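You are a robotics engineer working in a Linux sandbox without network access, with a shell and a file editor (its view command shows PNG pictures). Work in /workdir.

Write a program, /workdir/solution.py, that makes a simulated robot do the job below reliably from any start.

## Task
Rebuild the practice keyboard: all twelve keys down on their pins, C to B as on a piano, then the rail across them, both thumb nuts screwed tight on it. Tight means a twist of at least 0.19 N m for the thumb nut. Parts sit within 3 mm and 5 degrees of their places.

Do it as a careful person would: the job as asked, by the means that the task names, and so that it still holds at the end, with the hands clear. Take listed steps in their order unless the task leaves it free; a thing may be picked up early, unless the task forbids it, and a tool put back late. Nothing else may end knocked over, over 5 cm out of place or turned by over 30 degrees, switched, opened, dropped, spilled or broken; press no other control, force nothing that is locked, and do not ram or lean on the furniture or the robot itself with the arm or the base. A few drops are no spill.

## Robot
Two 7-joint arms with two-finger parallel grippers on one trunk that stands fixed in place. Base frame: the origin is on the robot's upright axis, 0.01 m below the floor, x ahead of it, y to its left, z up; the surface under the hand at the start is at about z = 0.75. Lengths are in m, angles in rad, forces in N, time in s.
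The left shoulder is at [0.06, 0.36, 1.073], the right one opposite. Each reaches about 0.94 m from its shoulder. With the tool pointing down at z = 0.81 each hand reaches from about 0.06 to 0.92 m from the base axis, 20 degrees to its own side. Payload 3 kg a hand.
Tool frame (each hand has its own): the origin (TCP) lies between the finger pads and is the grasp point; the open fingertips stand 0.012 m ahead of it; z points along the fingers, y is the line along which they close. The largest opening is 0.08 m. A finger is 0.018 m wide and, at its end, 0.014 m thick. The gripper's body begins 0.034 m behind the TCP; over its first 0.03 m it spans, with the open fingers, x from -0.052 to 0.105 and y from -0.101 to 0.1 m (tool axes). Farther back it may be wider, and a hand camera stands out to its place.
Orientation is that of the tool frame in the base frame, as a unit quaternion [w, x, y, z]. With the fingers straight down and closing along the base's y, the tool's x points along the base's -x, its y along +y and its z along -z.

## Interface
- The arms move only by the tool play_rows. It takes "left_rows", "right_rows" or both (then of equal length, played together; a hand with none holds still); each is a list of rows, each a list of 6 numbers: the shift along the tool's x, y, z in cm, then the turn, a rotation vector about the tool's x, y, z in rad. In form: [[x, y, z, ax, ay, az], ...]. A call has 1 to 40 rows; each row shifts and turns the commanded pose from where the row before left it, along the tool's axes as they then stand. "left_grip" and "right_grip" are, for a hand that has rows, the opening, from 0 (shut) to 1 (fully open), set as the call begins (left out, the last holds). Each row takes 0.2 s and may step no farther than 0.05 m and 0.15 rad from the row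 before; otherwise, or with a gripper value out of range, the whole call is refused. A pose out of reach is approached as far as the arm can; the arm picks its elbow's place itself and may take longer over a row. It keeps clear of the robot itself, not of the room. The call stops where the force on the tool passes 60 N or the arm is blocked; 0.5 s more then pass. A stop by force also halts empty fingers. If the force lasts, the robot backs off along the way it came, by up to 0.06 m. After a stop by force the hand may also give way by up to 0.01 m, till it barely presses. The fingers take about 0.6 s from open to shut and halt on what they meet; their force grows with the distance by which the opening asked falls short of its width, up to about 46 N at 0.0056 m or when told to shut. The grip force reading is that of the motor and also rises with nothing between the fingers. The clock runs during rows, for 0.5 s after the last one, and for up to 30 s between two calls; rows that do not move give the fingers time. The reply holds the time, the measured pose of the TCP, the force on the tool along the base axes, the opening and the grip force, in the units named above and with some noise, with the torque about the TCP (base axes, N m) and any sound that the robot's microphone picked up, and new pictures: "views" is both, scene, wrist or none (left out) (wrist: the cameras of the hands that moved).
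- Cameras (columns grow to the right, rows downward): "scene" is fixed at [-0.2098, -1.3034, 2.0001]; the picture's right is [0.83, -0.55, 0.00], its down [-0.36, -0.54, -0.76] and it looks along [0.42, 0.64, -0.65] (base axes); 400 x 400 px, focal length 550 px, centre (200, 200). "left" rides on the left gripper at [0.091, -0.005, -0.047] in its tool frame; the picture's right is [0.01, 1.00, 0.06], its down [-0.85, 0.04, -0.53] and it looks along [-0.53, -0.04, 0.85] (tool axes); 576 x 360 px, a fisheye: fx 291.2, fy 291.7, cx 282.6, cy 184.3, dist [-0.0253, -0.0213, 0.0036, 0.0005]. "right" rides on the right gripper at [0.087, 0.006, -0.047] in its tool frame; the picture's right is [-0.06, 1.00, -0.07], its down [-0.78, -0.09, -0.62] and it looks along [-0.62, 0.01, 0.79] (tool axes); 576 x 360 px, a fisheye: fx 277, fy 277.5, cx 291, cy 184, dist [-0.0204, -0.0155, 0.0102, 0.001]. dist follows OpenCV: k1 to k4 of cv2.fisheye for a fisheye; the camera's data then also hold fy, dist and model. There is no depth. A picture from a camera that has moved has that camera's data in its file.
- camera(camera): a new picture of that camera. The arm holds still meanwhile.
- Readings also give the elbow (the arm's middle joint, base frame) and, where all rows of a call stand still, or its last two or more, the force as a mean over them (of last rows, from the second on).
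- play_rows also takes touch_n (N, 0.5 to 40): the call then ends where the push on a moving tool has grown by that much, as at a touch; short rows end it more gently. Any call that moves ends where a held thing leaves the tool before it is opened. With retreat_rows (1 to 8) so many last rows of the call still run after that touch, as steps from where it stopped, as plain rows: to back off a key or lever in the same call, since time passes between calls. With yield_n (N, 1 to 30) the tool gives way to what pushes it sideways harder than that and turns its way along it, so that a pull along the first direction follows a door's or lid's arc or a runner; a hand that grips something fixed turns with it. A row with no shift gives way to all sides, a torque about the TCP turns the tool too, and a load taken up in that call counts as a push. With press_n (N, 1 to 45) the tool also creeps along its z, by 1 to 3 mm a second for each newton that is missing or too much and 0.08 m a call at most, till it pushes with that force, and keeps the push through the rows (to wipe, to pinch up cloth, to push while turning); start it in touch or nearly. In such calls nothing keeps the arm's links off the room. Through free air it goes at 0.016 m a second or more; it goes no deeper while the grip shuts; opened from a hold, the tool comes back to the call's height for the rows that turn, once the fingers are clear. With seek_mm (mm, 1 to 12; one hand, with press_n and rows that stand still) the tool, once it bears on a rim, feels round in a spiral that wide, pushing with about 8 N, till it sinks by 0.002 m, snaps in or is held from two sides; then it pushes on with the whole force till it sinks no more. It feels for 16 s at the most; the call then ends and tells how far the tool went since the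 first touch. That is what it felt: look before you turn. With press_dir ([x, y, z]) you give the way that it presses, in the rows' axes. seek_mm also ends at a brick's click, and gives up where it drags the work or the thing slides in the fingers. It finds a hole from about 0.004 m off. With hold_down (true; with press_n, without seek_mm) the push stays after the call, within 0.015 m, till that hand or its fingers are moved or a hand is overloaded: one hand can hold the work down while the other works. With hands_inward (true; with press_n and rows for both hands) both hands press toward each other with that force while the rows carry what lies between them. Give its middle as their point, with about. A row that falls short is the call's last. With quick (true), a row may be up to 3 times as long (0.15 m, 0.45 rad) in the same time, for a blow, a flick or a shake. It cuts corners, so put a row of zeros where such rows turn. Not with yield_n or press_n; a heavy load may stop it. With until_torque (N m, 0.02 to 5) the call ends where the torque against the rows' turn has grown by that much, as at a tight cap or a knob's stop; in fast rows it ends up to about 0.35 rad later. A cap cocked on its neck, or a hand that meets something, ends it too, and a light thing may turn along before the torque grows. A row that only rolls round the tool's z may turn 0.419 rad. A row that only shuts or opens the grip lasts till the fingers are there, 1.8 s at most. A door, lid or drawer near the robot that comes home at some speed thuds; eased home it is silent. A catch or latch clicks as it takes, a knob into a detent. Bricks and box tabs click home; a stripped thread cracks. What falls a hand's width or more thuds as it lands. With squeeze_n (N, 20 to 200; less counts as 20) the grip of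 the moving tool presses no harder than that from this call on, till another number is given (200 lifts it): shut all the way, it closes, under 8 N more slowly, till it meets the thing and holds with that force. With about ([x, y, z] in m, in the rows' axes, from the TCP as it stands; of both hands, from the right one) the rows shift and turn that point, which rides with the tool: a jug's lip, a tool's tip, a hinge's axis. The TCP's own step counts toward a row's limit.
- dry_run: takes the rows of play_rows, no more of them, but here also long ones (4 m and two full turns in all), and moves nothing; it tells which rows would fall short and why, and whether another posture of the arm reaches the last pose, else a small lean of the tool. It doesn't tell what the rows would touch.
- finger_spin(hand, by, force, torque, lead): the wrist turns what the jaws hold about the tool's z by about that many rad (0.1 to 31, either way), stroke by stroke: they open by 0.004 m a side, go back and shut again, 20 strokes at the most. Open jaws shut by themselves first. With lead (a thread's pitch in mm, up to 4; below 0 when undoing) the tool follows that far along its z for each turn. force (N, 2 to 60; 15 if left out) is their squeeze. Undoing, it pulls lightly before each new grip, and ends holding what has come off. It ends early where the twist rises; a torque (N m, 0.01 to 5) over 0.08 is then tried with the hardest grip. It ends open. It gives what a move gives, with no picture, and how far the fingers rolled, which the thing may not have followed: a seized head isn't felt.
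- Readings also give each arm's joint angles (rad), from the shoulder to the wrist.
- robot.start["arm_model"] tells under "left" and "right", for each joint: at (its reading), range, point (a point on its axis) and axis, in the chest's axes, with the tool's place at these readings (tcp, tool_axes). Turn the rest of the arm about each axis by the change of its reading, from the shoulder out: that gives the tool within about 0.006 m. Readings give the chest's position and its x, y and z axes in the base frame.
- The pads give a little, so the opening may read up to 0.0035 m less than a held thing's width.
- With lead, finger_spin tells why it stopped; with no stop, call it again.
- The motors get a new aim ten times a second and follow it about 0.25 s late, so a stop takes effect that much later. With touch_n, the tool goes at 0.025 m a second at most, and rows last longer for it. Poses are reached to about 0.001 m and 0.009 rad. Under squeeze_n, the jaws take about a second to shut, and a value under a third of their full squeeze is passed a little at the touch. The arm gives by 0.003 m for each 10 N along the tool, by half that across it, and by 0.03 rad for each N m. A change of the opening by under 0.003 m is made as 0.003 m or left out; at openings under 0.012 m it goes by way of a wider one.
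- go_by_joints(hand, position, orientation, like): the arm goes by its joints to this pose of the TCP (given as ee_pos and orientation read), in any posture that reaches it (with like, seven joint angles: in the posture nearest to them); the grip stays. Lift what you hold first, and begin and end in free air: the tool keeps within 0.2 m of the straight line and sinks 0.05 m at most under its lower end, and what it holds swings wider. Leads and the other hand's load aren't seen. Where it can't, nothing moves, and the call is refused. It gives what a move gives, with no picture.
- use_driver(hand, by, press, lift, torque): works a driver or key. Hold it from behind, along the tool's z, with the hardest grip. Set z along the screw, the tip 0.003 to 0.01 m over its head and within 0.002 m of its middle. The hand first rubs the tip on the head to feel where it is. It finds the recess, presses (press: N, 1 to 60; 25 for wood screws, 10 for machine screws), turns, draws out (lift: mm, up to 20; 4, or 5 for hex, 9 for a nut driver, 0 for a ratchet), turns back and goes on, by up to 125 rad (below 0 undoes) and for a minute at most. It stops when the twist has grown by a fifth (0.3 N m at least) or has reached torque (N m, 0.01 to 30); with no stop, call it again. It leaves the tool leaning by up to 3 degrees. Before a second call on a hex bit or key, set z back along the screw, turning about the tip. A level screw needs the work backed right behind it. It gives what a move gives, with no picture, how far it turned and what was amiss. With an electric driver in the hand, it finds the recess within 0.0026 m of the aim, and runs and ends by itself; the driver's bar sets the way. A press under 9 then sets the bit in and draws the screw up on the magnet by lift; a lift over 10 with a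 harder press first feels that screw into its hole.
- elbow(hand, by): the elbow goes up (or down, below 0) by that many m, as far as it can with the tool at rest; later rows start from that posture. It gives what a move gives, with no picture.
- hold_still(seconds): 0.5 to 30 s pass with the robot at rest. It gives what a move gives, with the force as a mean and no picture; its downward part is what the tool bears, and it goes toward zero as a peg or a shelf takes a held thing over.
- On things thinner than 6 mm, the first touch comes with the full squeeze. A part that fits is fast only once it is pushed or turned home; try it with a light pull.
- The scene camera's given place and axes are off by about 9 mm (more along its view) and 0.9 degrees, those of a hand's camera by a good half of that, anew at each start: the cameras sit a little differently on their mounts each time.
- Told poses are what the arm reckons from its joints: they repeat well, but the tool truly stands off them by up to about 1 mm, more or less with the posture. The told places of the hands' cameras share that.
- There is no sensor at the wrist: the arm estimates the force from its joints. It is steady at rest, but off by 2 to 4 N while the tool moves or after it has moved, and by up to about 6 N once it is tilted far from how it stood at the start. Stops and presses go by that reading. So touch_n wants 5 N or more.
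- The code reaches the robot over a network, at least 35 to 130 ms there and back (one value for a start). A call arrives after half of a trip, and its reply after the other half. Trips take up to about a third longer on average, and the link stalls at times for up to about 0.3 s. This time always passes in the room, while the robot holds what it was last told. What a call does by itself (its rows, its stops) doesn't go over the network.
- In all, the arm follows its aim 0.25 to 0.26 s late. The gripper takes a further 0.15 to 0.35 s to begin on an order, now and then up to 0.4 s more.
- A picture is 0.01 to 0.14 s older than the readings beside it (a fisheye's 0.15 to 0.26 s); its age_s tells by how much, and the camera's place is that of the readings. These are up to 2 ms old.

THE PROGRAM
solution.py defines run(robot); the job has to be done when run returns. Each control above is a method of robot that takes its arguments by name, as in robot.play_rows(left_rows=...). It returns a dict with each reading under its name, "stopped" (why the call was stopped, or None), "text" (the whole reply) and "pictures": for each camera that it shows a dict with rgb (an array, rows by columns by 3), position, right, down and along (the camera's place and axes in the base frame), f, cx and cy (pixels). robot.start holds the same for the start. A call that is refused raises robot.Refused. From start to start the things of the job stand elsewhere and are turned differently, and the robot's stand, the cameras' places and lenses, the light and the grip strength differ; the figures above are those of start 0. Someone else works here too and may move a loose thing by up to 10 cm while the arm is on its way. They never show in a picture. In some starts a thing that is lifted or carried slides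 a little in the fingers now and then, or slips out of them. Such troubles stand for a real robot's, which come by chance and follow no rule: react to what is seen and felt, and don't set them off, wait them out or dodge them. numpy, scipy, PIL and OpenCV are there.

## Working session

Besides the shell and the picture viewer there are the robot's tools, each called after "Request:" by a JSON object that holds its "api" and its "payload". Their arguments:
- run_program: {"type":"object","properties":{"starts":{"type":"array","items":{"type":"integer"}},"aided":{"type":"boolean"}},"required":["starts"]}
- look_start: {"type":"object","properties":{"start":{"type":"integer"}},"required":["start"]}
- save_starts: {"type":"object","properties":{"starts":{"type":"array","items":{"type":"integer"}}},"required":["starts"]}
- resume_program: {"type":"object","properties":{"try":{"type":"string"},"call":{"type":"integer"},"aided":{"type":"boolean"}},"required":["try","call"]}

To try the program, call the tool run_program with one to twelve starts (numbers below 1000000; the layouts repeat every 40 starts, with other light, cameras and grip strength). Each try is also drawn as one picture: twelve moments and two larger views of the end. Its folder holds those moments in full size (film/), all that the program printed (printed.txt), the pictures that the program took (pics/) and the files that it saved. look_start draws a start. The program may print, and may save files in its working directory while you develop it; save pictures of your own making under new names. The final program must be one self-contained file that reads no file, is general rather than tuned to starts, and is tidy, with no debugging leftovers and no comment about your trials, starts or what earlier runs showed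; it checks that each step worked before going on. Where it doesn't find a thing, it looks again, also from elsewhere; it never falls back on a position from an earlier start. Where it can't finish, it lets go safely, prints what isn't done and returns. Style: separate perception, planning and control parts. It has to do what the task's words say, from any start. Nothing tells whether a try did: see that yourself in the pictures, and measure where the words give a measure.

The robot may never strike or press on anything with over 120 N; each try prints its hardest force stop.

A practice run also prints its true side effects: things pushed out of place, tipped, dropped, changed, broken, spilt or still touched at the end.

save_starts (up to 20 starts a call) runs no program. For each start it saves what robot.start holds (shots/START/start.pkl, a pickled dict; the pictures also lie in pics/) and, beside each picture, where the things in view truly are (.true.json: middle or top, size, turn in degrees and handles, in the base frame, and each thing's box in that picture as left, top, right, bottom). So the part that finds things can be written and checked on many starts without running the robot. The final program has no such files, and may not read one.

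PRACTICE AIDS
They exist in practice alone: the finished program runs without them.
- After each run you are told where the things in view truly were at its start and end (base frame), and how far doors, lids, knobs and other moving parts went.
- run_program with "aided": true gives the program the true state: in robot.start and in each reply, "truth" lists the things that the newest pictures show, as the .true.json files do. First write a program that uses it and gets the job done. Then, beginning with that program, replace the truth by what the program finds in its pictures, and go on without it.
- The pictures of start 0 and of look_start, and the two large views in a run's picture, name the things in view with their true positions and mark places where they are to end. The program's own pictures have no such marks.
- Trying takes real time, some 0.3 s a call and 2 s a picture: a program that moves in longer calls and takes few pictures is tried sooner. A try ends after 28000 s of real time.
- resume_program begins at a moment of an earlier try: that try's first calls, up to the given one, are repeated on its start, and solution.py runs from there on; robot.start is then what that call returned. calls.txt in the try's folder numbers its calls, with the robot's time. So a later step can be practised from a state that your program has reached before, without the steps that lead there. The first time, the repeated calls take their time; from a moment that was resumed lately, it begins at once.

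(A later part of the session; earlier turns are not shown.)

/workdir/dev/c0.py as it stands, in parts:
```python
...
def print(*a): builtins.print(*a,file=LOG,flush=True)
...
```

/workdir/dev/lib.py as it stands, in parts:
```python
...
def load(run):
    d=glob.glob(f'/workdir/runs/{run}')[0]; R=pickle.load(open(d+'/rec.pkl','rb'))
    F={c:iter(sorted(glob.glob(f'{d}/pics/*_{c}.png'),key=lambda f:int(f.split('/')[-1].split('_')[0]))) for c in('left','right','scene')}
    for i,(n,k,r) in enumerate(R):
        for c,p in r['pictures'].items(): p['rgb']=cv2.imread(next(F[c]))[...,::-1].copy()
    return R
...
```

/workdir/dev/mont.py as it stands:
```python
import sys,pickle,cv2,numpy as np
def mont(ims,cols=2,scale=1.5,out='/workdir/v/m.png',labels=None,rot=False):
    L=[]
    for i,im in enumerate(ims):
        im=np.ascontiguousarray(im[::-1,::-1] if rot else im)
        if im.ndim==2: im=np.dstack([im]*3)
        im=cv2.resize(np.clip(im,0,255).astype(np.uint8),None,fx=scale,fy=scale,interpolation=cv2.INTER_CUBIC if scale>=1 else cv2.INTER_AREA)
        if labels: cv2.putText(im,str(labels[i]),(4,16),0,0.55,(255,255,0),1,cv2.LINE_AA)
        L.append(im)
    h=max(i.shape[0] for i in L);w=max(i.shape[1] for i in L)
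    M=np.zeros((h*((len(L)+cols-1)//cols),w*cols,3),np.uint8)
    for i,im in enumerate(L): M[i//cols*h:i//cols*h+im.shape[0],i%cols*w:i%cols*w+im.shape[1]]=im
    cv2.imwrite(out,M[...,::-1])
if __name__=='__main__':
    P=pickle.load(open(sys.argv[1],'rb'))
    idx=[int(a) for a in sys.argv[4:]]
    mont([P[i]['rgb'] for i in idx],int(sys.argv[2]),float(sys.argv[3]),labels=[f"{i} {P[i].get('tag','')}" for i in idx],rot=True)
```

```bash
cd /workdir && cat src/c_views.py src/d_detect.py
```

```text
# ======================================================================================
# Perception: pictures, and fitting shapes to their edges
# ======================================================================================

class View:
    """A picture of a hand's fisheye camera. `mount` corrects the told camera pose for all pictures
    of that hand, `wobble` for this one alone."""

    def __init__(self, picture, mount, tool, opening):
        self.image = np.asarray(picture['rgb'], np.float32)
        self.focal = np.array([picture['f'], picture['fy']])
        self.centre = np.array([picture['cx'], picture['cy']])
        self.distortion = np.append(np.array(picture['dist'])[::-1], 1.0)
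        axes = np.column_stack([picture['right'], picture['down'], picture['along']])
        self.told = pose(1000 * np.array(picture['position']), Rotation.from_matrix(axes).as_matrix())
        self.mount, self.wobble = mount, Placed()
        self.fingers = grown(tool @ gripper_boxes(opening + 3)[:6], 1.5 + opening / 30)

    @property
    def pose(self):
        return self.told @ self.mount.pose @ self.wobble.pose

    @property
    def eye(self):
        return place(self.pose)

    def project(self, points):
        local = transform(inverse(self.pose), points)
        radius = length(local[..., :2]) + 1e-12
        angle = np.arctan2(radius, local[..., 2])
        bent = angle * np.polyval(self.distortion, np.minimum(angle, 1.2) ** 2)
        return local[..., :2] * (bent / radius)[..., None] * self.focal + self.centre

    def frames(self, pixels, border=3):
        inside = (pixels > border) & (pixels < np.array(self.image.shape[1::-1]) - 1 - border)
        return inside.all(-1) & (length((pixels - self.centre) / self.focal) < 0.92)

    def shows(self, points, blockers=()):
        return self.frames(self.project(points)) & ~hidden(self.eye, points, joined([self.fingers, *blockers]))

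    def colours(self, pixels):
        pixels = pixels.astype(np.float32)
        return cv2.remap(self.image, pixels[..., 0], pixels[..., 1], cv2.INTER_CUBIC,
                         borderMode=cv2.BORDER_REPLICATE)

    def flattened(self, plane, xs, ys):
        """The picture as it lies on a plane: its colours, their places, and where it is valid."""
        grid = np.stack(np.broadcast_arrays(xs[None], ys[:, None], 0.0), -1)
        points = transform(plane, grid)
        pixels = self.project(points)
        return self.colours(pixels), points, self.frames(pixels)

    def from_above(self, z, step):
        """The picture as it lies on the level plane at this height, around the camera."""
        span = 1.1 * (self.eye[2] - z)
        steps = np.arange(-span, span, step)
        return self.flattened(shift(*self.eye[:2], z), steps, steps)


@dataclass
class Trace:
    """A body's edge points that a view should show, and the edges that were found beside them."""
    view: View
    body: Body
    points: np.ndarray
    found: np.ndarray
    normals: np.ndarray
    weights: np.ndarray

    def errors(self, offset=0.0):
        pixels = self.view.project(transform(self.body.matrix, self.points) + offset)
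        return ((pixels - self.found) * self.normals).sum(1)

    def confirmed(self):
        return (self.weights > 0) & (abs(self.errors()) < 1.3)


def outline(view, body, blockers):
    """A body's visible edge points, with their directions, inward directions and tones."""
    edges, radii = body.shape.edges, body.shape.radii
    points = transform(body.matrix, edges[:, 0])
    along, inward, facing = (edges[:, k] @ body.pose[:3, :3].T for k in (1, 2, 3))
    sight = unit(view.eye - points)
    bulge = unit(np.cross(along, sight)) * radii[:, None] * body.scale
    points, inward = points + bulge, np.where(radii[:, None] == 0, inward, -unit(bulge))
    seen = np.where(radii == 0, (sight * facing).sum(1) > 0.25, abs((sight * along).sum(1)) < 0.85)
    seen &= view.frames(view.project(points), 5)
    if seen.any():
        seen[seen] = view.shows(points[seen], [blockers])
    return points[seen], along[seen], inward[seen], edges[seen, 4]


def trace(view, body, blockers, reach):
    """Searches up to `reach` millimetres across each visible edge of a body for that edge."""
    points, along, inward, tones = outline(view, body, blockers)
    pixels = view.project(points)
    if len(points) == 0:
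        return Trace(view, body, points, pixels, pixels, np.zeros(0))
    tangents = unit(view.project(points + 0.1 * along) - pixels)
    normals = tangents[:, ::-1] * (1, -1)
    normals *= np.sign(((view.project(points + 0.1 * inward) - pixels) * normals).sum(1))[:, None]
    limits = np.clip(reach * view.focal[0] / length(points - view.eye), 2, 30)[:, None]
    across = np.arange(-limits.max() - 1.5, limits.max() + 1.6, 0.5)
    lines = pixels[:, None] + across[:, None] * normals[:, None]
    profiles = np.mean([view.colours(lines + step * tangents[:, None]) for step in (-1.5, -0.5, 0.5, 1.5)], 0)
    slopes = 2 * gaussian_filter1d(profiles, 1.0, axis=1, order=1)
    response = np.where(tones.any(1)[:, None], (slopes * tones[:, None]).sum(2), length(slopes) / 1.7)
    before, here, after = response[:, :-2], response[:, 1:-1], response[:, 2:]
    distance = abs(across[1:-1]) / limits
    merit = ((here >= before) & (here > after) & (distance <= 1)) * here * np.exp(-distance ** 2)
    best = np.arange(len(points)), merit.argmax(1)
    refinement = 0.25 * (before - after)[best] / np.minimum((before - 2 * here + after)[best], -1e-6)
    found = pixels + (across[1:-1][best[1]] + np.clip(refinement, -0.5, 0.5))[:, None] * normals
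    weights = (merit[best] > 2.5) * np.clip(here[best] / 10, 0, 1)
    return Trace(view, body, transform(inverse(body.matrix), points), found, normals, weights)


def slack(x=0.0, y=0.0, z=0.0, about_x=0.0, about_y=0.0, about_z=0.0, scale=0.0):
    """How far a fit may be expected to move a thing along and about its own axes, and to resize it."""
    return np.maximum([x, y, z, about_x, about_y, about_z, scale], 1e-7)


def even_slack(distance, angle):
    return slack(*[distance] * 3, *[angle] * 3)


class Fit:
    """Robust least squares that lays bodies' edges on those of the pictures.

    `slacks` holds what may be adjusted; `carriers` tells which body rides on which."""

    def __init__(self, views, bodies, slacks, others=(), carriers=None):
        self.views, self.bodies, self.others = views, bodies, others
        self.carriers = carriers or {}
        self.columns = {thing: np.arange(7) + 7 * k for k, thing in enumerate(slacks)}
        self.slacks = np.concatenate(list(slacks.values()))
        self.moved = np.zeros(len(self.slacks))

    def run(self, *reaches):
        for reach in reaches:
            blockers = grown(joined(body.boxes for body in [*self.bodies, *self.others]), -0.4)
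            traces = [trace(view, body, blockers, reach) for view in self.views for body in self.bodies]
            for tolerance in (1.5 * reach, 0.7 * reach):
                self._apply(self._solve(traces, max(tolerance, 0.8)))
        return traces

    def _derivatives(self, found, errors):
        """For each adjustable thing, how the errors of a trace change with its pose and size."""
        body, view = found.body, found.view
        points = transform(body.matrix, found.points)
        slopes = np.stack([(found.errors(0.01 * axis) - errors) / 0.01 for axis in np.eye(3)], 1)
        carrier = self.carriers.get(body)
        for thing, origin, sign in ((body, body, 1), (carrier, carrier, 1),
                                    (view.mount, view, -1), (view.wobble, view, -1)):
            if thing in self.columns:
                axes, levers = origin.pose[:3, :3], points - place(origin.pose)
                yield self.columns[thing], sign * np.column_stack(
                    [slopes @ axes, np.cross(levers, slopes) @ axes, (slopes * levers).sum(1)])

    def _solve(self, traces, tolerance):
        normal, gradient = np.eye(len(self.moved)), self.moved / self.slacks
        for found in traces:
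            errors = found.errors()
            blocks = list(self._derivatives(found, errors)) if len(errors) else []
            if blocks:
                columns = np.concatenate([block[0] for block in blocks])
                jacobian = np.hstack([block[1] for block in blocks]) * self.slacks[columns]
                weights = (found.weights / (1 + (errors / tolerance) ** 2) / (0.7 * tolerance)) ** 2
                normal[np.ix_(columns, columns)] += jacobian.T @ (jacobian * weights[:, None])
                gradient[columns] += jacobian.T @ (weights * errors)
        return -np.linalg.solve(normal, gradient) * self.slacks

    def _apply(self, step):
        self.moved += step
        for thing, columns in self.columns.items():
            change = step[columns]
            motion = thing.pose @ shift(*change[:3]) @ turn(*change[3:6]) @ inverse(thing.pose)
            thing.scale *= 1 + change[6]
            for moved in [thing] + [rider for rider, carrier in self.carriers.items() if carrier is thing]:
                moved.pose = motion @ moved.pose


def support(traces, *bodies):
    """The share of the bodies' visible edge points that the pictures confirm, and how many there are."""
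    confirmed = np.concatenate([found.confirmed() for found in traces if found.body in bodies])
    return confirmed.sum() / max(len(confirmed), 1), len(confirmed)


# ======================================================================================
# Perception: finding the frame and the loose parts in a picture
# ======================================================================================

def green_patches(view, z):
    """The green rectangles at this height: the middle, the length and the width of each."""
    step = 2.0
    colours, points, valid = view.from_above(z, step)
    red, green, blue = cv2.GaussianBlur(colours, None, 1.0).transpose(2, 0, 1)
    mask = (valid & (green > 1.2 * red + 5) & (green > 0.95 * blue)).astype(np.uint8)
    mask = cv2.morphologyEx(mask, cv2.MORPH_CLOSE, np.ones((5, 5)))
    patches = []
    for contour in cv2.findContours(mask, cv2.RETR_EXTERNAL, cv2.CHAIN_APPROX_SIMPLE)[0]:
        middle, sides, _ = cv2.minAreaRect(contour)
        if 135 < step * max(sides) < 205 and cv2.contourArea(contour) > 0.6 * sides[0] * sides[1]:
            patches.append((points[0, 0] + step * np.append(middle, 0), step * max(sides), step * min(sides)))
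    return patches


def detect_frame(view, table):
    """The rough pose of the empty frame, from its wide felt in front and its narrow one behind."""
    for front, back in itertools.permutations(green_patches(view, table + 25), 2):
        axis = back[0] - front[0]
        if 45 < front[2] < 80 and 14 < back[2] < 40 and abs(length(axis) / FELT_SPAN - 1) < 0.2:
            middle = front[0] - FELT_Y / FELT_SPAN * axis
            felts = Body(shift(*middle[:2], table) @ turn(z=np.arctan2(-axis[0], axis[1])),
                         length(axis) / FELT_SPAN, 'felts')
            trial = felts.moved_to(felts.pose)
            traces = Fit([view], [trial], {trial: even_slack(10, 0.04)}).run(8, 4, 2)
            if support(traces, trial)[0] > 0.5:
                return felts
    return None


def dark_spots(shade, inner, outer, contrast):
    """Where a disc is darker than everything on a ring around it; radii in pixels."""
    rim = cv2.GaussianBlur(shade, None, 0.2 * outer)
    ring = np.min([np.roll(rim, (round(outer * np.sin(angle)), round(outer * np.cos(angle))), (0, 1))
                   for angle in np.arange(12) * np.pi / 6], 0)
    depth = ring - cv2.GaussianBlur(shade, None, 0.5 * inner)
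    return (depth > contrast) & (depth == cv2.dilate(depth, np.ones((15, 15))))


def hole_pairs(holes, span):
    """Poses with their origin in one hole and their y axis through another, this far away."""
    apart = length(holes[:, None] - holes[None])
    for first, second in zip(*np.nonzero(abs(apart - span) < 4)):
        axis = holes[second] - holes[first]
        yield shift(*holes[first]) @ turn(z=np.arctan2(-axis[0], axis[1]))


def key_family(view, top, scale):
    """'white' or 'black' where a bare stem and a covered front lie along this pose, else None."""
    def strip(x, start, end):
        colours, _, valid = view.flattened(top, np.array([x * scale]), np.linspace(start, end, 12) * scale)
        return np.log(np.maximum(colours[valid], 0) + 8)

    stem, tail, front = strip(0, 10, 80), strip(0, 98, 110), strip(0, -75, -45)
    beside = np.concatenate([strip(-9, 10, 80), strip(9, 10, 80)])
    if min(len(stem), len(tail), len(front), len(beside)) < 4 or np.ptp(np.append(stem[:, 1], tail[:, 1])) > 0.5:
        return None
    if np.median(stem[:, 1:]) < np.median(beside[:, 1:]):
        return None
    change = np.median(front, 0) - np.median(stem, 0)
    if change[0] < -0.3:
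        return 'black'
    return 'white' if change[2] > 0.08 else None


def guess_parts(view, table, scale):
    """Bodies that would explain the dark holes in a picture."""
    colours, points, valid = view.from_above(table + KEY_TOP * scale, scale)
    valid = cv2.erode(valid.astype(np.uint8), np.ones((15, 15))) > 0
    red, green, blue = np.log(np.maximum(colours, 0) + 8).transpose(2, 0, 1)
    for top in hole_pairs(points[valid & dark_spots(green, 2, 4.5, 0.2)], PIN_SPAN * scale):
        family = key_family(view, top, scale)
        if family:
            yield Body(at_height(top, table), scale, family)
    bores = points[valid & dark_spots(red, 3, 7, 0.2)]
    for top in hole_pairs(bores, 2 * STUD_X * scale):
        if top[0, 0] > 0:
            yield Body(at_height(top, table) @ shift(y=STUD_X * scale) @ turn(z=np.pi / 2), scale, 'rail')
    for middle in np.concatenate([bores, points[valid & dark_spots(blue, 10, 21, 0.15)]]):
        yield Body(shift(*middle[:2], table), scale, 'nut')


def plain_top(view, part):
    """Tells whether the top of a rail or a nut has one colour, and that of a nut is brassy."""
    if part.kind == 'rail':
        spots = [(x, y, 14) for x in np.linspace(-85, 85, 18) for y in (-5, 5)]
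    else:
        spots = [(7.5 * np.cos(angle), 7.5 * np.sin(angle), 16) for angle in np.arange(12) * np.pi / 6]
    spots = transform(part.matrix, spots)
    spots = spots[view.shows(spots)]
    if len(spots) < 10:
        return False
    shades = np.log(np.maximum(view.colours(view.project(spots)[None])[0], 0) + 8)
    red, green, blue = np.median(shades, 0)
    return abs(np.diff(shades[:, 0])).max() < 0.45 and (red > green if part.kind == 'rail' else green > blue)


LYING = slack(3, 3, 0.5, about_z=0.05)


def views_of(views, body):
    """The views that look down on a body steeply enough to judge it."""
    return [view for view in views if unit(view.eye - body.point())[2] > 0.62]


def detect_parts(views, table, scale, known):
    """The upright parts that the pictures agree on, best first, apart from the known bodies."""
    found = []
    taken = joined(body.boxes for body in known)
    for view in views:
        for part in guess_parts(view, table, scale):
            if any(merit > 0.9 and other.kind == part.kind and length(other.point() - part.point()) < 4
                   for merit, other in found):
                continue
            if gap(part.boxes[:1], taken) < -3 or (part.kind in ('rail', 'nut') and not plain_top(view, part)):
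                continue
            if support(Fit([view], [part], {part: LYING}, known).run(4, 2), part)[0] < 0.7:
                continue
            witnesses = views_of(views, part) or [view]
            share, count = support(Fit(witnesses, [part], {part: LYING}, known).run(4, 2, 1), part)
            if share > 0.7 and count > 0.55 * len(part.shape.edges):
                part.pose = at_height(part.pose, table)
                found.append((share - 0.1 * len(part.shape.edges) / count, part))
    kept = []
    for merit, part in sorted(found, key=lambda entry: (entry[1].kind == 'nut', -entry[0])):
        if gap(part.boxes, joined(other.boxes[:1] for other in kept)) > -6:
            kept.append(part)
            part.merit = merit  #dbg
    return kept


def locate_held(view, part):
    """Fits a part that may have slid down in the fingers; tells whether the picture bears that out."""
    freedom = {'rail': slack(2, 0.4, 2, 0.01, 0.02, 0.006),
               'nut': slack(0.7, 0.7, 2, 0.02, 0.02)}.get(part.kind, slack(0.4, 2, 2, 0.02, 0.01, 0.006))
    results = []
    for slide in np.arange(0, 13, 3):
        trial = part.moved_to(shift(z=-slide) @ part.pose)
        results.append((support(Fit([view], [trial], {trial: freedom}).run(3, 1.5, 0.7, 0.5), trial)[0], trial))
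    share, best = max(results, key=lambda result: result[0])
    d = inverse(part.pose) @ best.pose  #dbg
    log('  held', np.round([r[0] for r in results], 2), place(d), 1e3 * turn_vector(d))  #dbg
    part.pose = best.pose
    return share > 0.5


def letter_templates():
    ink = np.array([[{'#': 0.9, '+': 0.45}.get(mark, 0.0) for mark in row] for row in GLYPHS.strip().split('\n')])
    glyphs = [np.pad(ink[:, 14 * k:14 * k + 12], 2).astype(np.float32) for k in range(len(LETTERS))]
    return [cv2.GaussianBlur(cv2.resize(glyph, None, fx=2, fy=2), None, 0.8) for glyph in glyphs]


def read_letter(view, key, blockers):
    """How well each letter matches a white key's head, weighted by how near it is; zeros if unseen."""
    head = key.matrix @ shift(0, LETTER_Y + 0.5, KEY_TOP)
    sight = view.eye - place(head)
    corners = transform(head, [(x, y, 0) for x in (-12, 12) for y in (-10, 10)])
    if unit(sight) @ key.pose[:3, 2] < 0.6 or not view.shows(corners, [blockers]).all():
        return np.zeros(len(LETTERS))
    scores = []
    for offset, template in zip(HEAD_OFFSETS.values(), letter_templates()):
        patch = view.flattened(head, offset + np.arange(-8.75, 9, 0.5), np.arange(10.75, -11, -0.5))[0]
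        scores.append(cv2.matchTemplate(-patch.mean(2), template, cv2.TM_CCOEFF_NORMED).max())
    return np.array(scores) * (max(scores) > 0.55) * (250 / max(length(sight), 150)) ** 2
```

```bash
cd /workdir && cat dev/lib.py dev/wrap.py dev/show.py dev/ed.py dev/t2.py; ls runs/011_start7
```

```text
import sys,glob,pickle,json,time
sys.path.insert(0,'/workdir/dev')
from mont import mont
def log(*a): pass
for _f in sorted(glob.glob('/workdir/src/*.py')): exec(compile(open(_f).read(),_f,'exec'))
np.set_printoptions(suppress=True,linewidth=200,precision=2)
def kind_of(n): return n[6].upper() if 'white' in n else 'black' if 'black' in n else 'rail' if 'rail' in n else 'nut' if 'nut' in n else 'frame'
def truth_bodies(T):
    f=T[0]; s=(sum(f['size'][:2])+T[1]['size'][1]+T[2]['size'][1]+T[13]['size'][0])/(.218+.289+.262+.216+.217); z=f['foot_top_z'][0]*1e3
    out=[]
    for t in T:
        k=kind_of(t['name']); off=(-HEAD_OFFSETS[k],16.2) if k in LETTERS else (0,-6.8) if k=='black' else (0,0)
        out.append(Body(shift(t['centre'][0]*1e3,t['centre'][1]*1e3,z)@turn(z=np.radians(t['yaw']))@shift(off[0]*s,off[1]*s),s,k))
    return out
def layout(st): return truth_bodies(json.load(open(f'/workdir/shots/{st%40}/pics/000_scene.true.json'))['things'])
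def draw(traces,view=None,z=2):
    view=view or traces[0].view
    im=cv2.resize(view.image,None,fx=z,fy=z,interpolation=cv2.INTER_CUBIC).clip(0,255).astype(np.uint8)
    for t in traces:
        if t.view is not view or not len(t.points): continue
        for a,ok in zip(view.project(transform(t.body.matrix,t.points)),t.confirmed()):
            cv2.circle(im,tuple(((a+.5)*z).astype(int)),1,(0,255,255) if ok else (255,0,255),-1)
    return im
def load(run):
    d=glob.glob(f'/workdir/runs/{run}')[0]; R=pickle.load(open(d+'/rec.pkl','rb'))
    F={c:iter(sorted(glob.glob(f'{d}/pics/*_{c}.png'),key=lambda f:int(f.split('/')[-1].split('_')[0]))) for c in('left','right','scene')}
    for i,(n,k,r) in enumerate(R):
        for c,p in r['pictures'].items(): p['rgb']=cv2.imread(next(F[c]))[...,::-1].copy()
    return R
def toolof(d,h): return pose(1e3*np.array(d[h+'_ee_pos']),Rotation.from_quat(np.roll(d[h+'_orientation'],-1)).as_matrix())
class Run:
    def __init__(s,run):
        s.R=load(run); f=glob.glob(f'/workdir/runs/{run}/ov.pkl'); s.OV,s.ST=pickle.load(open(f[0],'rb')) if f else ({},{})
        s.M={h:Placed(m) for h,m in s.ST[max(s.ST)]['mounts'].items()} if s.ST else {h:Placed() for h in SIDES}
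    def view(s,n):
        d=s.R[n][2]; (h,p),=d['pictures'].items(); v=View(p,s.M[h],toolof(d,h),1e3*d[h+'_opening']); v.n=n; v.hand=h; v.tool=toolof(d,h); return v
    def bench(s,n):
        st=s.ST[n]; b=Bench(); b.table=st['table']; b.frame=Body(*st['frame']); k=b.frame.scale; b.loose=[Body(p,k,kd) for kd,p in st['loose']]; b.free_table=st['free']
        b.fitted={x:Body(b.seat_pose(x),k,x.kind) for g in STAGES for x in g if x.name in st['fitted']}; return b


# ---- development wrapper
import pickle, traceback
np.set_printoptions(suppress=True, linewidth=220, precision=2)
_LOG = open('log.txt', 'w'); _N = [0, 0.0]; _REC = []
def log(*a): print(f'{_N[0]:3d} {_N[1]:4.0f}', *a, file=_LOG, flush=True)
class _Spy:
    def __init__(s, r): s.r = r; s.start = r.start; s.Refused = r.Refused; s.keep('start', {}, r.start)
    def keep(s, name, k, rep):
        d = dict(rep); d['pictures'] = {c: {a: b for a, b in p.items() if a != 'rgb'} for c, p in (rep.get('pictures') or {}).items()}; _REC.append((name, k, d))
    def __getattr__(s, name):
        def call(**k):
            rep = getattr(s.r, name)(**k); _N[0] += 1; _N[1] = rep.get('clock', _N[1]); s.keep(name, k, rep)
            extra = [l for l in rep['text'].split('\n') if not l.startswith(('left', 'right', 'chest', 'clock', 'stops so', 'fingers rolled', 'strokes'))]
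            if extra: log('    >', name, extra)
            return rep
        return call
_OV = {}; _ST = {}; _frun = Fit.run; _look = Arm.look
def _fit(s, *a):
    tr = _frun(s, *a)
    for t in tr:
        if hasattr(t.view, 'n') and len(t.points): _OV.setdefault(t.view.n, []).append((t.body.kind, t.view.project(transform(t.body.matrix, t.points)).astype(np.float32), t.confirmed(), id(t.body)))
    return tr
Fit.run = _fit
def run(robot):
    job = Job(_Spy(robot))
    def look(s):
        v = _look(s); v.n = _N[0]; b = job.bench; h = getattr(job, 'held', None)
        _ST[v.n] = dict(mounts={k: a.mount.pose for k, a in job.arms.items()}, table=b.table, frame=b.frame and (b.frame.pose, b.frame.scale), loose=[(p.kind, p.pose) for p in b.loose], fitted=[x.name for x in b.fitted], held=h and (h.part.kind, h.in_tool), free=b.free_table)
        return v
    Arm.look = look
    try: job.run()
    except Exception: log(traceback.format_exc()); print('CRASH', traceback.format_exc()[-80:])
    finally: pickle.dump(_REC, open('rec.pkl', 'wb')); pickle.dump((_OV, _ST), open('ov.pkl', 'wb'))
"""show.py zoom cols run:call,call ... : draws the last fits of those pictures (call suffixed by - : no overlay)"""
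exec(open('/workdir/dev/lib.py').read())
z=float(sys.argv[1]); ims=[]; lab=[]
for a in sys.argv[3:]:
    name,cs=a.split(':'); r=Run(name)
    for cc in cs.split(','):
        c=int(cc.strip('-')); im=cv2.resize(list(r.R[c][2]['pictures'].values())[0]['rgb'],None,fx=z,fy=z,interpolation=cv2.INTER_CUBIC)
        for k,uv,ok,_ in {e[3]:e for e in r.OV.get(c,[]) if '-' not in cc}.values():
            for p,o in zip(uv,ok): cv2.circle(im,tuple(((p+.5)*z).astype(int)),1,(0,255,255) if o else (255,0,255),-1)
        ims.append(im); lab.append(f'{name}:{c}')
mont(ims,int(sys.argv[2]),1,labels=lab,rot=True)
def sub(f,*pairs):
    p=__import__('glob').glob(f'/workdir/src/{f}_*.py')[0] if len(f)==1 else f; s=open(p).read()
    for a,b in zip(pairs[::2],pairs[1::2]):
        assert s.count(a)==1,(s.count(a),a); s=s.replace(a,b)
    open(p,'w').write(s)
def span(f,a,b,new):
    p=__import__('glob').glob(f'/workdir/src/{f}_*.py')[0]; s=open(p).read(); assert s.count(a)==1,(s.count(a),a); i=s.index(a); j=s.index(b,i) if b else len(s); open(p,'w').write(s[:i]+new+s[j:])
exec(open('/workdir/dev/lib.py').read())
def sim(st):
    start=pickle.load(open(f'shots/{st}/start.pkl','rb')); T=layout(st); b=Bench(); b.frame=T[0]; b.table=T[0].pose[2,3]; b.loose=T[1:]; b.map_free_table([])
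    P=Planner(b,{h:Reach(start,h) for h in SIDES}); o=[]; t0=time.time()
    while b.open_seats() and len(o)<25:
        m=P.next_move()
        if not m: o.append('STUCK '+str([p.kind for p in b.loose])); break
        tilt=np.arccos(-m.grip[2,2]); odd=m.cost>2.6 or not m.seat
        o.append(f"{m.part.kind[0]}{m.hand[0]}[{'RELAY ' if not m.seat else ''}u{m.grip[1,3]+m.grip[0,3]:.0f} z{m.grip[2,3]:.0f} t{tilt:.1f} p{m.play} c{m.cost:.1f}]" if odd else '')
        m.part.pose=m.goal
        if m.seat: b.loose.remove(m.part); b.fitted[m.seat]=m.part
    return f"{st} {' '.join(filter(None,o))} {time.time()-t0:.0f}s"
if __name__=='__main__':
    from multiprocessing import Pool
    for r in Pool(2).imap(sim,[int(a) for a in sys.argv[1:]] or range(40)): print(r,flush=True)
calls.txt
film
film.png
log.txt
ov.pkl
pics
printed.txt
rec.pkl
solution.py
```

```bash
cd /workdir && grep -v 'found\|follow' runs/011_start7/log.txt | tail -48 | cut -c1-190; echo; grep -v 'found\|follow' runs/011_start17/log.txt | tail -58 | cut -c1-220; echo;  grep -v 'found\|follow' runs/011_start30/log.txt | tail -10 | cut -c1-190
```

```text
345  586   frame [  0.9  898.     0.55  40.  ] [ 0.23  0.19 -0.31] [ 0.09 -0.47 -0.48]
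345  586   seated {'key 9 (black)': (0.78, -1), 'key 8 (G)': (0.87, 0), 'key 6 (F)': (0.9, -4), 'the rail': (0.86, 4)}
345  586 MOVE right nut the right thumb nut [ 0.    0.   15.32] [ 1.57  0.   -0.    0.  ] 5 1.0
352  602   home 0 [ 0.26 -0.28 -0.35] [-2.83 -0.   -2.81]
358  611   held [0.94 0.72 0.3  0.44 0.34] [-0.35  0.27  0.04] [-10.2    5.45  -0.04]
358  611   frame [  0.8  538.     0.75  64.  ] [ 1.52 -0.12  0.5 ] [ 0.11  0.19 -1.73]
361  614   home 2 [-0.19  0.1   0.62] [-0.24 -1.09  1.92]
362  615     > play_rows ["stopped in row 4 (right hand): the force on the tool changed by as much as was asked; the commanded pose now lies on the row's line, as far along as the tool got"]
362  615   down 5.3 of 0.0 tips 13.3 [-0.39 -0.03] [-1.2, 0.0, -0.1]
365  618   home 2 [-0.49  0.06 -0.1 ] [-0.  0. -0.]
366  683   spin None [-1.69 -1.74 17.62] 19.373
367  684   frame [  0.88 379.     0.79  24.  ] [ 1.54 -0.34 -0.66] [-0.44 -0.13 -1.93]
368  685   home 1 [-0.2   0.05  0.1 ] [ 2.71 -0.82 -0.01]
369  748   spin None [-0.6  -1.15 15.47] 15.708
370  749   frame [  0.95 379.     0.83  23.  ] [1.32 0.28 0.  ] [ 0.05 -0.12 -0.22]
373  751   home 3 [-0.38 -0.02 -0.5 ] [ 3.75 -7.07 -1.75]
374  777     > finger_spin ['stopped: the twist at the wrist rose to the torque asked for']
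374  777   spin the twist at the wrist rose to the torque asked for [-3.08 -0.32 15.15] 1.484
377  780   frame [  0.91 927.     0.87  54.  ] [ 0.13 -0.93  0.14] [  0.71   0.32 -11.94]
377  780   seated {'key 9 (black)': (0.64, -2), 'key 10 (A)': (0.82, -3), 'the rail': (0.8, 3), 'the right thumb nut': (0.86, 0)}
377  780 MOVE right nut the left thumb nut [ 0.    0.   15.32] [ 3.14  0.   -0.    0.  ] 5 1.5
383  794   home 1 [-0.19 -0.44 -0.25] [4.   6.   3.96]
389  807   held [0.88 0.91 0.22 0.34 0.31] [-0.26 -0.22 -0.87] [  3.64 -18.19  -0.02]
389  807   frame [  0.76 435.     1.    38.  ] [ 0.22 -0.29 -0.47] [0.06 0.17 1.56]
390  808   home 0 [-0.32  0.03  0.75] [ 6.21 -0.6  -1.38]
391  810     > play_rows ["stopped in row 3 (right hand): the force on the tool changed by as much as was asked; the commanded pose now lies on the row's line, as far along as the tool got"]
391  810   down 12.4 of 0.0 tips 13.3 [ 0.52 -0.82] [-1.7, 0.1, -0.2]
393  812   held [0.97 0.09 0.45 0.42 0.31] [-0.09 -0.58  0.16] [-2.1  -0.05  0.  ]
393  812   frame [  0.75 429.     0.9   39.  ] [-0.31  0.17  0.23] [ 0.14 -0.12 -0.52]
394  813   home 0 [0.32 0.01 0.39] [-5.96  6.46 -1.76]
395  814     > play_rows ["stopped in row 3 (right hand): the force on the tool changed by as much as was asked; the commanded pose now lies on the row's line, as far along as the tool got"]
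395  814   down 12.4 of 0.0 tips 13.3 [ 0.91 -0.95] [-2.2, 0.5, 0.3]
397  816   held [0.88 0.91 0.3  0.39 0.45] [-0.14  0.03 -0.11] [-6.53  5.19  0.11]
397  816   frame [  0.75 429.     0.95  39.  ] [ 0.16 -0.15 -0.02] [-0.11 -0.    0.2 ]
398  817   home 0 [ 0.13 -0.28  0.08] [ 1.87 -1.01  2.78]
399  818     > play_rows ["stopped in row 3 (right hand): the force on the tool changed by as much as was asked; the commanded pose now lies on the row's line, as far along as the tool got"]
399  818   down 12.2 of 0.0 tips 13.3 [ 0.22 -1.15] [-2.4, 0.2, -0.3]
401  821   held [0.94 0.94 0.34 0.45 0.39] [-0.08 -0.02 -0.04] [-4.81 -0.09  0.01]
401  821   frame [  0.77 431.     0.95  40.  ] [-0.13  0.24 -0.13] [-0.08  0.13 -0.02]
402  822   home 0 [ 0.08  0.32 -0.35] [4.22 0.08 2.76]
403  823     > play_rows ["stopped in row 3 (right hand): the force on the tool changed by as much as was asked; the commanded pose now lies on the row's line, as far along as the tool got"]
403  823   down 12.2 of 0.0 tips 13.3 [0.37 0.1 ] [-1.5, -0.2, -1.7]
405  825   held [0.97 0.36 0.22 0.55 0.52] [-0.04 -0.14  0.06] [ 0.49 -0.97 -0.  ]
405  825   frame [  0.72 433.     0.92  39.  ] [ 0.13 -0.11  0.04] [ 0.11 -0.11  0.11]
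410  830   home 3 [-0.72 -0.52 -0.91] [-0.64 -0.79 -4.23]
411  831     > play_rows ["stopped in row 3 (right hand): the force on the tool changed by as much as was asked; the commanded pose now lies on the row's line, as far along as the tool got"]
411  831   down 11.5 of 0.0 tips 13.3 [-0.41 -0.15] [-2.8, -3.2, -1.1]
411  831 SETBACK the left thumb nut would not go on

323  538   home 3 [ 0.1   0.32 -0.  ] [-2.33  9.21  3.4 ]
324  539   down 13.9 of 13.6 tips 27.9 [-0.11 -0.05] [1.0, -1.7, 0.4]
328  545   frame [  0.97 938.     0.67  55.  ] [ 0.04 -0.07  0.05] [1.   0.16 2.04]
328  545   seated {'key 5 (E)': (1.0, 2)}
328  545 MOVE left rail the rail [28.33 -0.   14.83] [ 3.14  0.   -0.    0.  ] 5 1.3
333  554   home 0 [-0.77 -0.13  0.17] [ 5.6  -0.77  4.76]
339  564   held [0.74 0.75 0.8  0.59 0.39] [ 0.12  0.11 -0.16] [-0.72 -1.13 -1.37]
339  564   frame [  0.95 607.     0.76  34.  ] [-0.22  0.76  0.35] [-0.12  0.38  0.76]
340  565   home 0 [0.02 0.09 0.4 ] [-8.33 -2.71  1.42]
341  567   down 7.2 of 8.2 tips 26.4 [-0.09  0.37] [0.2, -0.9, 0.4]
345  572   frame [  0.91 901.     0.68  44.  ] [ 0.28 -0.52 -0.5 ] [ 0.33 -0.07 -0.83]
345  572   seated {'the rail': (0.76, 0)}
345  572 MOVE right nut the right thumb nut [ 0.   0.  15.3] [ 0.  0. -0.  0.] 5 1.0
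352  588   home 0 [-0.64 -0.27  1.29] [ 2.   -6.   -0.04]
358  598   held [1.   0.84 0.4  0.59 0.47] [0.2  0.32 0.33] [-4.1  11.81 -0.05]
358  598   frame [  0.93 491.     0.86  56.  ] [ 0.25 -0.16  0.09] [-0.21 -0.51 -2.5 ]
359  599   home 0 [-0.07  0.13 -0.13] [-0.36  7.55  2.4 ]
360  601     > play_rows ["stopped in row 4 (right hand): the force on the tool changed by as much as was asked; the commanded pose now lies on the row's line, as far along as the tool got"]
360  601   down 7.0 of 0.0 tips 13.2 [0.77 0.35] [0.6, 0.1, -0.8]
362  603   home 1 [-0.06 -0.36  0.2 ] [ 0.  0. -0.]
363  671   spin None [-0.06  0.04 21.07] 19.199
364  672   frame [  0.9  464.     0.77  26.  ] [0.41 0.67 0.19] [ 0.99 -0.23  2.7 ]
368  675   home 3 [-0.31  0.03  0.1 ] [0.83 2.7  0.  ]
369  740   spin None [-0.51  0.43 20.67] 15.533
370  740   frame [  0.92 464.     0.7   27.  ] [ 0.08  0.01 -0.11] [-0.76  1.32  2.6 ]
371  741   home 1 [-0.46  0.16  0.1 ] [-0.  0.  0.]
372  813     > finger_spin ['stopped: the twist at the wrist rose to the torque asked for']
372  813   spin the twist at the wrist rose to the torque asked for [-1.06 -0.34 21.59] 11.048
375  817   frame [  0.96 917.     0.86  49.  ] [ 0.8  -0.17 -0.33] [-0.06 -0.22 -4.84]
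375  817   seated {'the right thumb nut': (0.97, 0)}
375  817 MOVE right nut the left thumb nut [ 0.   0.  15.3] [-0.39  0.   -0.    0.  ] 5 1.5
380  825   home 0 [-0.23 -0.18  0.29] [-3.53  2.74 -2.21]
386  835   held [1.   0.31 0.47 0.44 0.52] [0.32 0.14 0.81] [-3.17 10.44 -0.05]
386  835   frame [  0.89 414.     0.92  12.  ] [-0.07  0.72  0.32] [0.4  0.01 0.5 ]
388  837   home 1 [0.25 0.19 0.1 ] [-0.44  4.88  0.63]
389  838     > play_rows ["stopped in row 4 (right hand): the force on the tool changed by as much as was asked; the commanded pose now lies on the row's line, as far along as the tool got"]
389  838   down 7.6 of 0.0 tips 13.2 [-0.3   0.23] [-0.1, -1.6, 0.5]
392  841   home 2 [ 0.39 -0.09 -0.1 ] [ 0. -0. -0.]
393  906   spin None [-0.41  0.31 21.39] 16.755
394  907   frame [  0.84 350.     0.78  36.  ] [0.06 0.16 0.17] [-0.93  0.14  1.97]
398  910   home 3 [0.37 0.48 1.1 ] [-1.33  1.49  0.  ]
399  975   spin None [-0.33  0.88 22.7 ] 15.708
400  975   frame [  0.87 361.     0.94  36.  ] [-0.14 -0.3   0.2 ] [0.86 0.87 2.04]
401  976   home 1 [ 0.18  0.09 -0.4 ] [-0. -0.  0.]
402 1050   spin None [ 0.18  0.29 22.02] 13.614
403 1051   frame [  0.95 503.     0.55  22.  ] [-0.21  0.27 -0.72] [ 0.31 -0.95 -7.15]
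406 1054   home 3 [-0.36  0.1   0.  ] [-0. -0. -0.]
407 1114   spin None [-0.36  0.4  22.22] 14.486
408 1115   frame [  0.95 358.     0.86  36.  ] [0.09 0.15 0.61] [-1.18  0.33  5.38]
408 1115   home 0 [0.03 0.47 0.  ] [-0. -0. -0.]
409 1185   spin None [-0.27 -0.03 20.99] 12.566
410 1185   frame [  0.93 356.     0.83  35.  ] [-0.18 -0.15  0.02] [ 0.11  0.1  -0.17]
410 1185   home 0 [-0.17 -0.23  0.  ] [-0.  0.  0.]
411 1256   spin None [ 0.03 -0.63 20.96] 15.708
412 1257   frame [  0.92 359.     0.75  36.  ] [ 0.16 -0.02  0.02] [ 0.13 -0.03  0.29]
412 1257 SETBACK the left thumb nut did not get tight
419 1267 SETBACK no part can be taken
425 1274 SETBACK no part can be taken

278  502   held [1.   0.97 0.87 0.77 0.03] [-0.15  0.74 -0.27] [ 9.72 -1.3   0.85]
278  502   frame [  0.97 475.     0.76  41.  ] [-0.22 -0.22 -0.06] [ 1.08  0.06 -1.58]
282  505   home 3 [ 0.25  0.22 -0.17] [-0.43 -2.57 -0.78]
283  507   down 15.3 of 15.2 tips 30.8 [ 0.39 -0.21] [2.3, 1.8, -0.3]
287  512   frame [  0.98 885.     0.94  80.  ] [ 0.33  0.17 -0.26] [-0.78  0.21  2.14]
287  512   seated {'key 10 (A)': (0.9, -6), 'key 12 (B)': (1.0, 1)}
287  512 MOVE left F key 6 (F) [ 0.   68.89 18.26] [-1.57  0.   -0.    0.  ] 5 2.2
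292  524   home 0 [0.56 0.45 0.14] [-0.03  4.    2.98]
298  535   held [0.47 0.37 0.05 0.18 0.15] [0.09 0.77 0.76] [-1.23  0.93 -1.84]
298  535 SETBACK the part does not sit in the fingers as it did
```

```bash
cd /workdir && python dev/show.py 1.6 2 011_start30:298 011_start7:389,405 011_start17:412 && cat > /tmp/a.py <<'E'
exec(open('/workdir/dev/lib.py').read())
for name in ['011_start0','011_start2','011_start22','011_start7','011_start17']:
    R=pickle.load(open(f'/workdir/runs/{name}/rec.pkl','rb'))
    for i,(n,k,r) in enumerate(R):
        if n=='finger_spin':
            h=k['hand']; print(name[4:],i,h,round(r['clock']-R[i-1][2]['clock']),r['fingers rolled'],r.get('strokes'),r['stopped'] and 'TORQ',r[h+'_wrist_force'],r[h+'_wrist_torque'],r[h+'_opening'], r[h+'_joint angles'][6], round(1e3*(r[h+'_ee_pos'][2]-R[i-1][2][h+'_ee_pos'][2]),1))
print(R[411][2]['text'])
E
python /tmp/a.py; tail -5 runs/011_start17/printed.txt
```

```text
start0 331 right 68 18.326 7 None [-0.9, 0.2, -0.2] [0.09, -0.19, -0.01] 0.0392 1.744 -2.3
start0 337 right 65 15.708 6 None [-1.5, 0.0, 0.6] [0.13, -0.27, 0.25] 0.0392 1.772 -2.0
start0 340 right 61 11.275 6 TORQ [-1.6, 0.3, -0.7] [-0.17, -0.17, 0.0] 0.0392 -0.082 -2.9
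start0 361 right 68 20.944 7 None [-1.0, 0.0, 1.1] [0.01, -0.25, 0.05] 0.0405 2.065 -1.1
start0 367 right 64 15.708 6 None [-2.0, 0.2, -0.1] [-0.1, -0.37, 0.04] 0.0403 2.077 -1.8
start0 370 right 50 8.57 5 TORQ [-1.7, -0.2, 0.7] [0.01, -0.32, 0.01] 0.04 0.998 -1.1
start2 378 right 66 19.199 7 None [0.2, 1.2, -0.6] [-0.09, 0.0, 0.09] 0.0403 2.073 -0.8
start2 380 right 64 15.708 6 None [-0.5, 0.3, -0.6] [0.0, -0.11, 0.03] 0.0392 2.077 -2.4
start2 383 right 24 0.628 2 TORQ [-0.3, -0.2, -1.0] [0.02, -0.01, 0.01] 0.0396 -0.141 -0.1
start2 407 right 64 16.755 6 None [-0.1, 1.4, -1.1] [-0.14, -0.15, 0.01] 0.0403 2.03 -2.4
start2 411 right 65 15.708 6 None [-0.2, 0.8, -1.1] [-0.07, -0.14, 0.11] 0.0392 2.047 -2.6
start2 414 right 26 2.356 3 TORQ [0.6, 0.9, -0.8] [-0.06, -0.01, 0.1] 0.0392 0.625 -0.5
start22 336 right 67 18.5 7 None [-0.6, 0.0, -0.8] [0.03, 0.01, 0.09] 0.0416 1.695 -3.7
start22 342 right 66 16.406 6 None [-0.6, 0.1, -0.6] [0.01, -0.18, -0.01] 0.0407 2.073 -2.6
start22 346 right 28 2.67 3 TORQ [0.2, -0.1, -0.1] [0.08, 0.02, -0.04] 0.0405 1.616 -0.3
start22 367 right 65 16.755 6 None [-0.1, -0.2, 0.6] [-0.04, -0.09, -0.07] 0.0407 2.066 -2.2
start22 369 right 65 15.708 6 None [-0.3, 0.8, -1.6] [-0.07, -0.05, 0.06] 0.0398 2.073 -2.3
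start22 375 right 39 5.707 4 TORQ [-0.4, 0.0, -1.0] [-0.05, 0.03, -0.15] 0.0403 1.59 0.1
start7 366 right 66 19.373 7 None [-1.0, 0.5, -0.2] [-0.04, -0.2, -0.12] 0.0378 2.077 -3.2
start7 369 right 63 15.708 6 None [-1.3, 0.5, -0.2] [-0.14, -0.23, -0.1] 0.0378 2.068 -2.9
start7 374 right 26 1.484 3 TORQ [0.4, 0.1, 0.7] [-0.06, -0.11, -0.01] 0.0378 0.457 0.2
start17 363 right 68 19.199 7 None [0.2, -0.3, -0.5] [0.06, -0.02, -0.26] 0.0376 2.066 -0.2
start17 369 right 65 15.533 6 None [-0.8, -1.1, 0.1] [0.1, -0.17, -0.05] 0.0376 2.087 -0.3
start17 372 right 72 11.048 7 TORQ [0.0, -2.0, 0.1] [0.19, 0.01, -0.05] 0.0367 0.951 0.6
start17 393 right 65 16.755 6 None [-0.9, -1.3, -0.5] [0.09, -0.15, -0.09] 0.0376 2.073 -0.7
start17 399 right 65 15.708 6 None [-0.5, -0.2, 0.0] [0.0, -0.2, -0.05] 0.0373 2.065 0.4
start17 402 right 74 13.614 7 None [-1.1, -1.0, 0.1] [0.21, -0.08, -0.1] 0.0372 0.293 0.0
start17 407 right 61 14.486 6 None [-1.4, -1.4, 0.1] [0.07, -0.14, -0.03] 0.037 2.037 -0.6
start17 409 right 70 12.566 7 None [-0.9, -1.7, -0.7] [0.15, -0.05, -0.13] 0.0379 2.039 -0.6
start17 411 right 71 15.708 6 None [-0.3, -2.1, 0.6] [0.31, -0.01, -0.1] 0.0378 2.047 0.0
clock: 1256.3
left_ee_pos: [0.3487, 0.5601, 1.0401]
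left_orientation: [-0.004, -0.001, 1.0, 0.003]
left_wrist_force: [-1.6, -2.5, 0.9]
left_mean force: [-1.51, -2.5, 0.96]
left_wrist_torque: [0.2, -0.2, -0.17]
left_opening: 0.0798
left_gripper_force: 0.0
left_joint angles: [-0.419, -0.59, -0.178, 2.712, -0.126, 1.019, -0.499]
left_elbow: [-0.045, 0.3291, 1.381]
right_ee_pos: [0.582, 0.0095, 0.8182]
right_orientation: [-0.001, 0.706, 0.708, -0.012]
right_wrist_force: [-0.3, -2.1, 0.6]
right_mean force: [-0.4, -2.11, 0.66]
right_wrist_torque: [0.31, -0.01, -0.1]
right_opening: 0.0378
right_gripper_force: 0.2
right_joint angles: [0.838, 0.653, -0.236, 1.836, 0.216, 0.702, 2.047]
right_elbow: [0.2447, -0.183, 1.2749]
chest position: [-0.0, 0.0, 1.073]
chest axes: [[1.0, 0.0, 0.0], [0.0, 1.0, 0.0], [0.0, 0.0, 1.0]]
fingers rolled: 15.708
strokes: 6
Setback: the part is not under the hand
Setback: the left thumb nut did not get tight
Setback: no part can be taken
Setback: no part can be taken
Not done: 1
```

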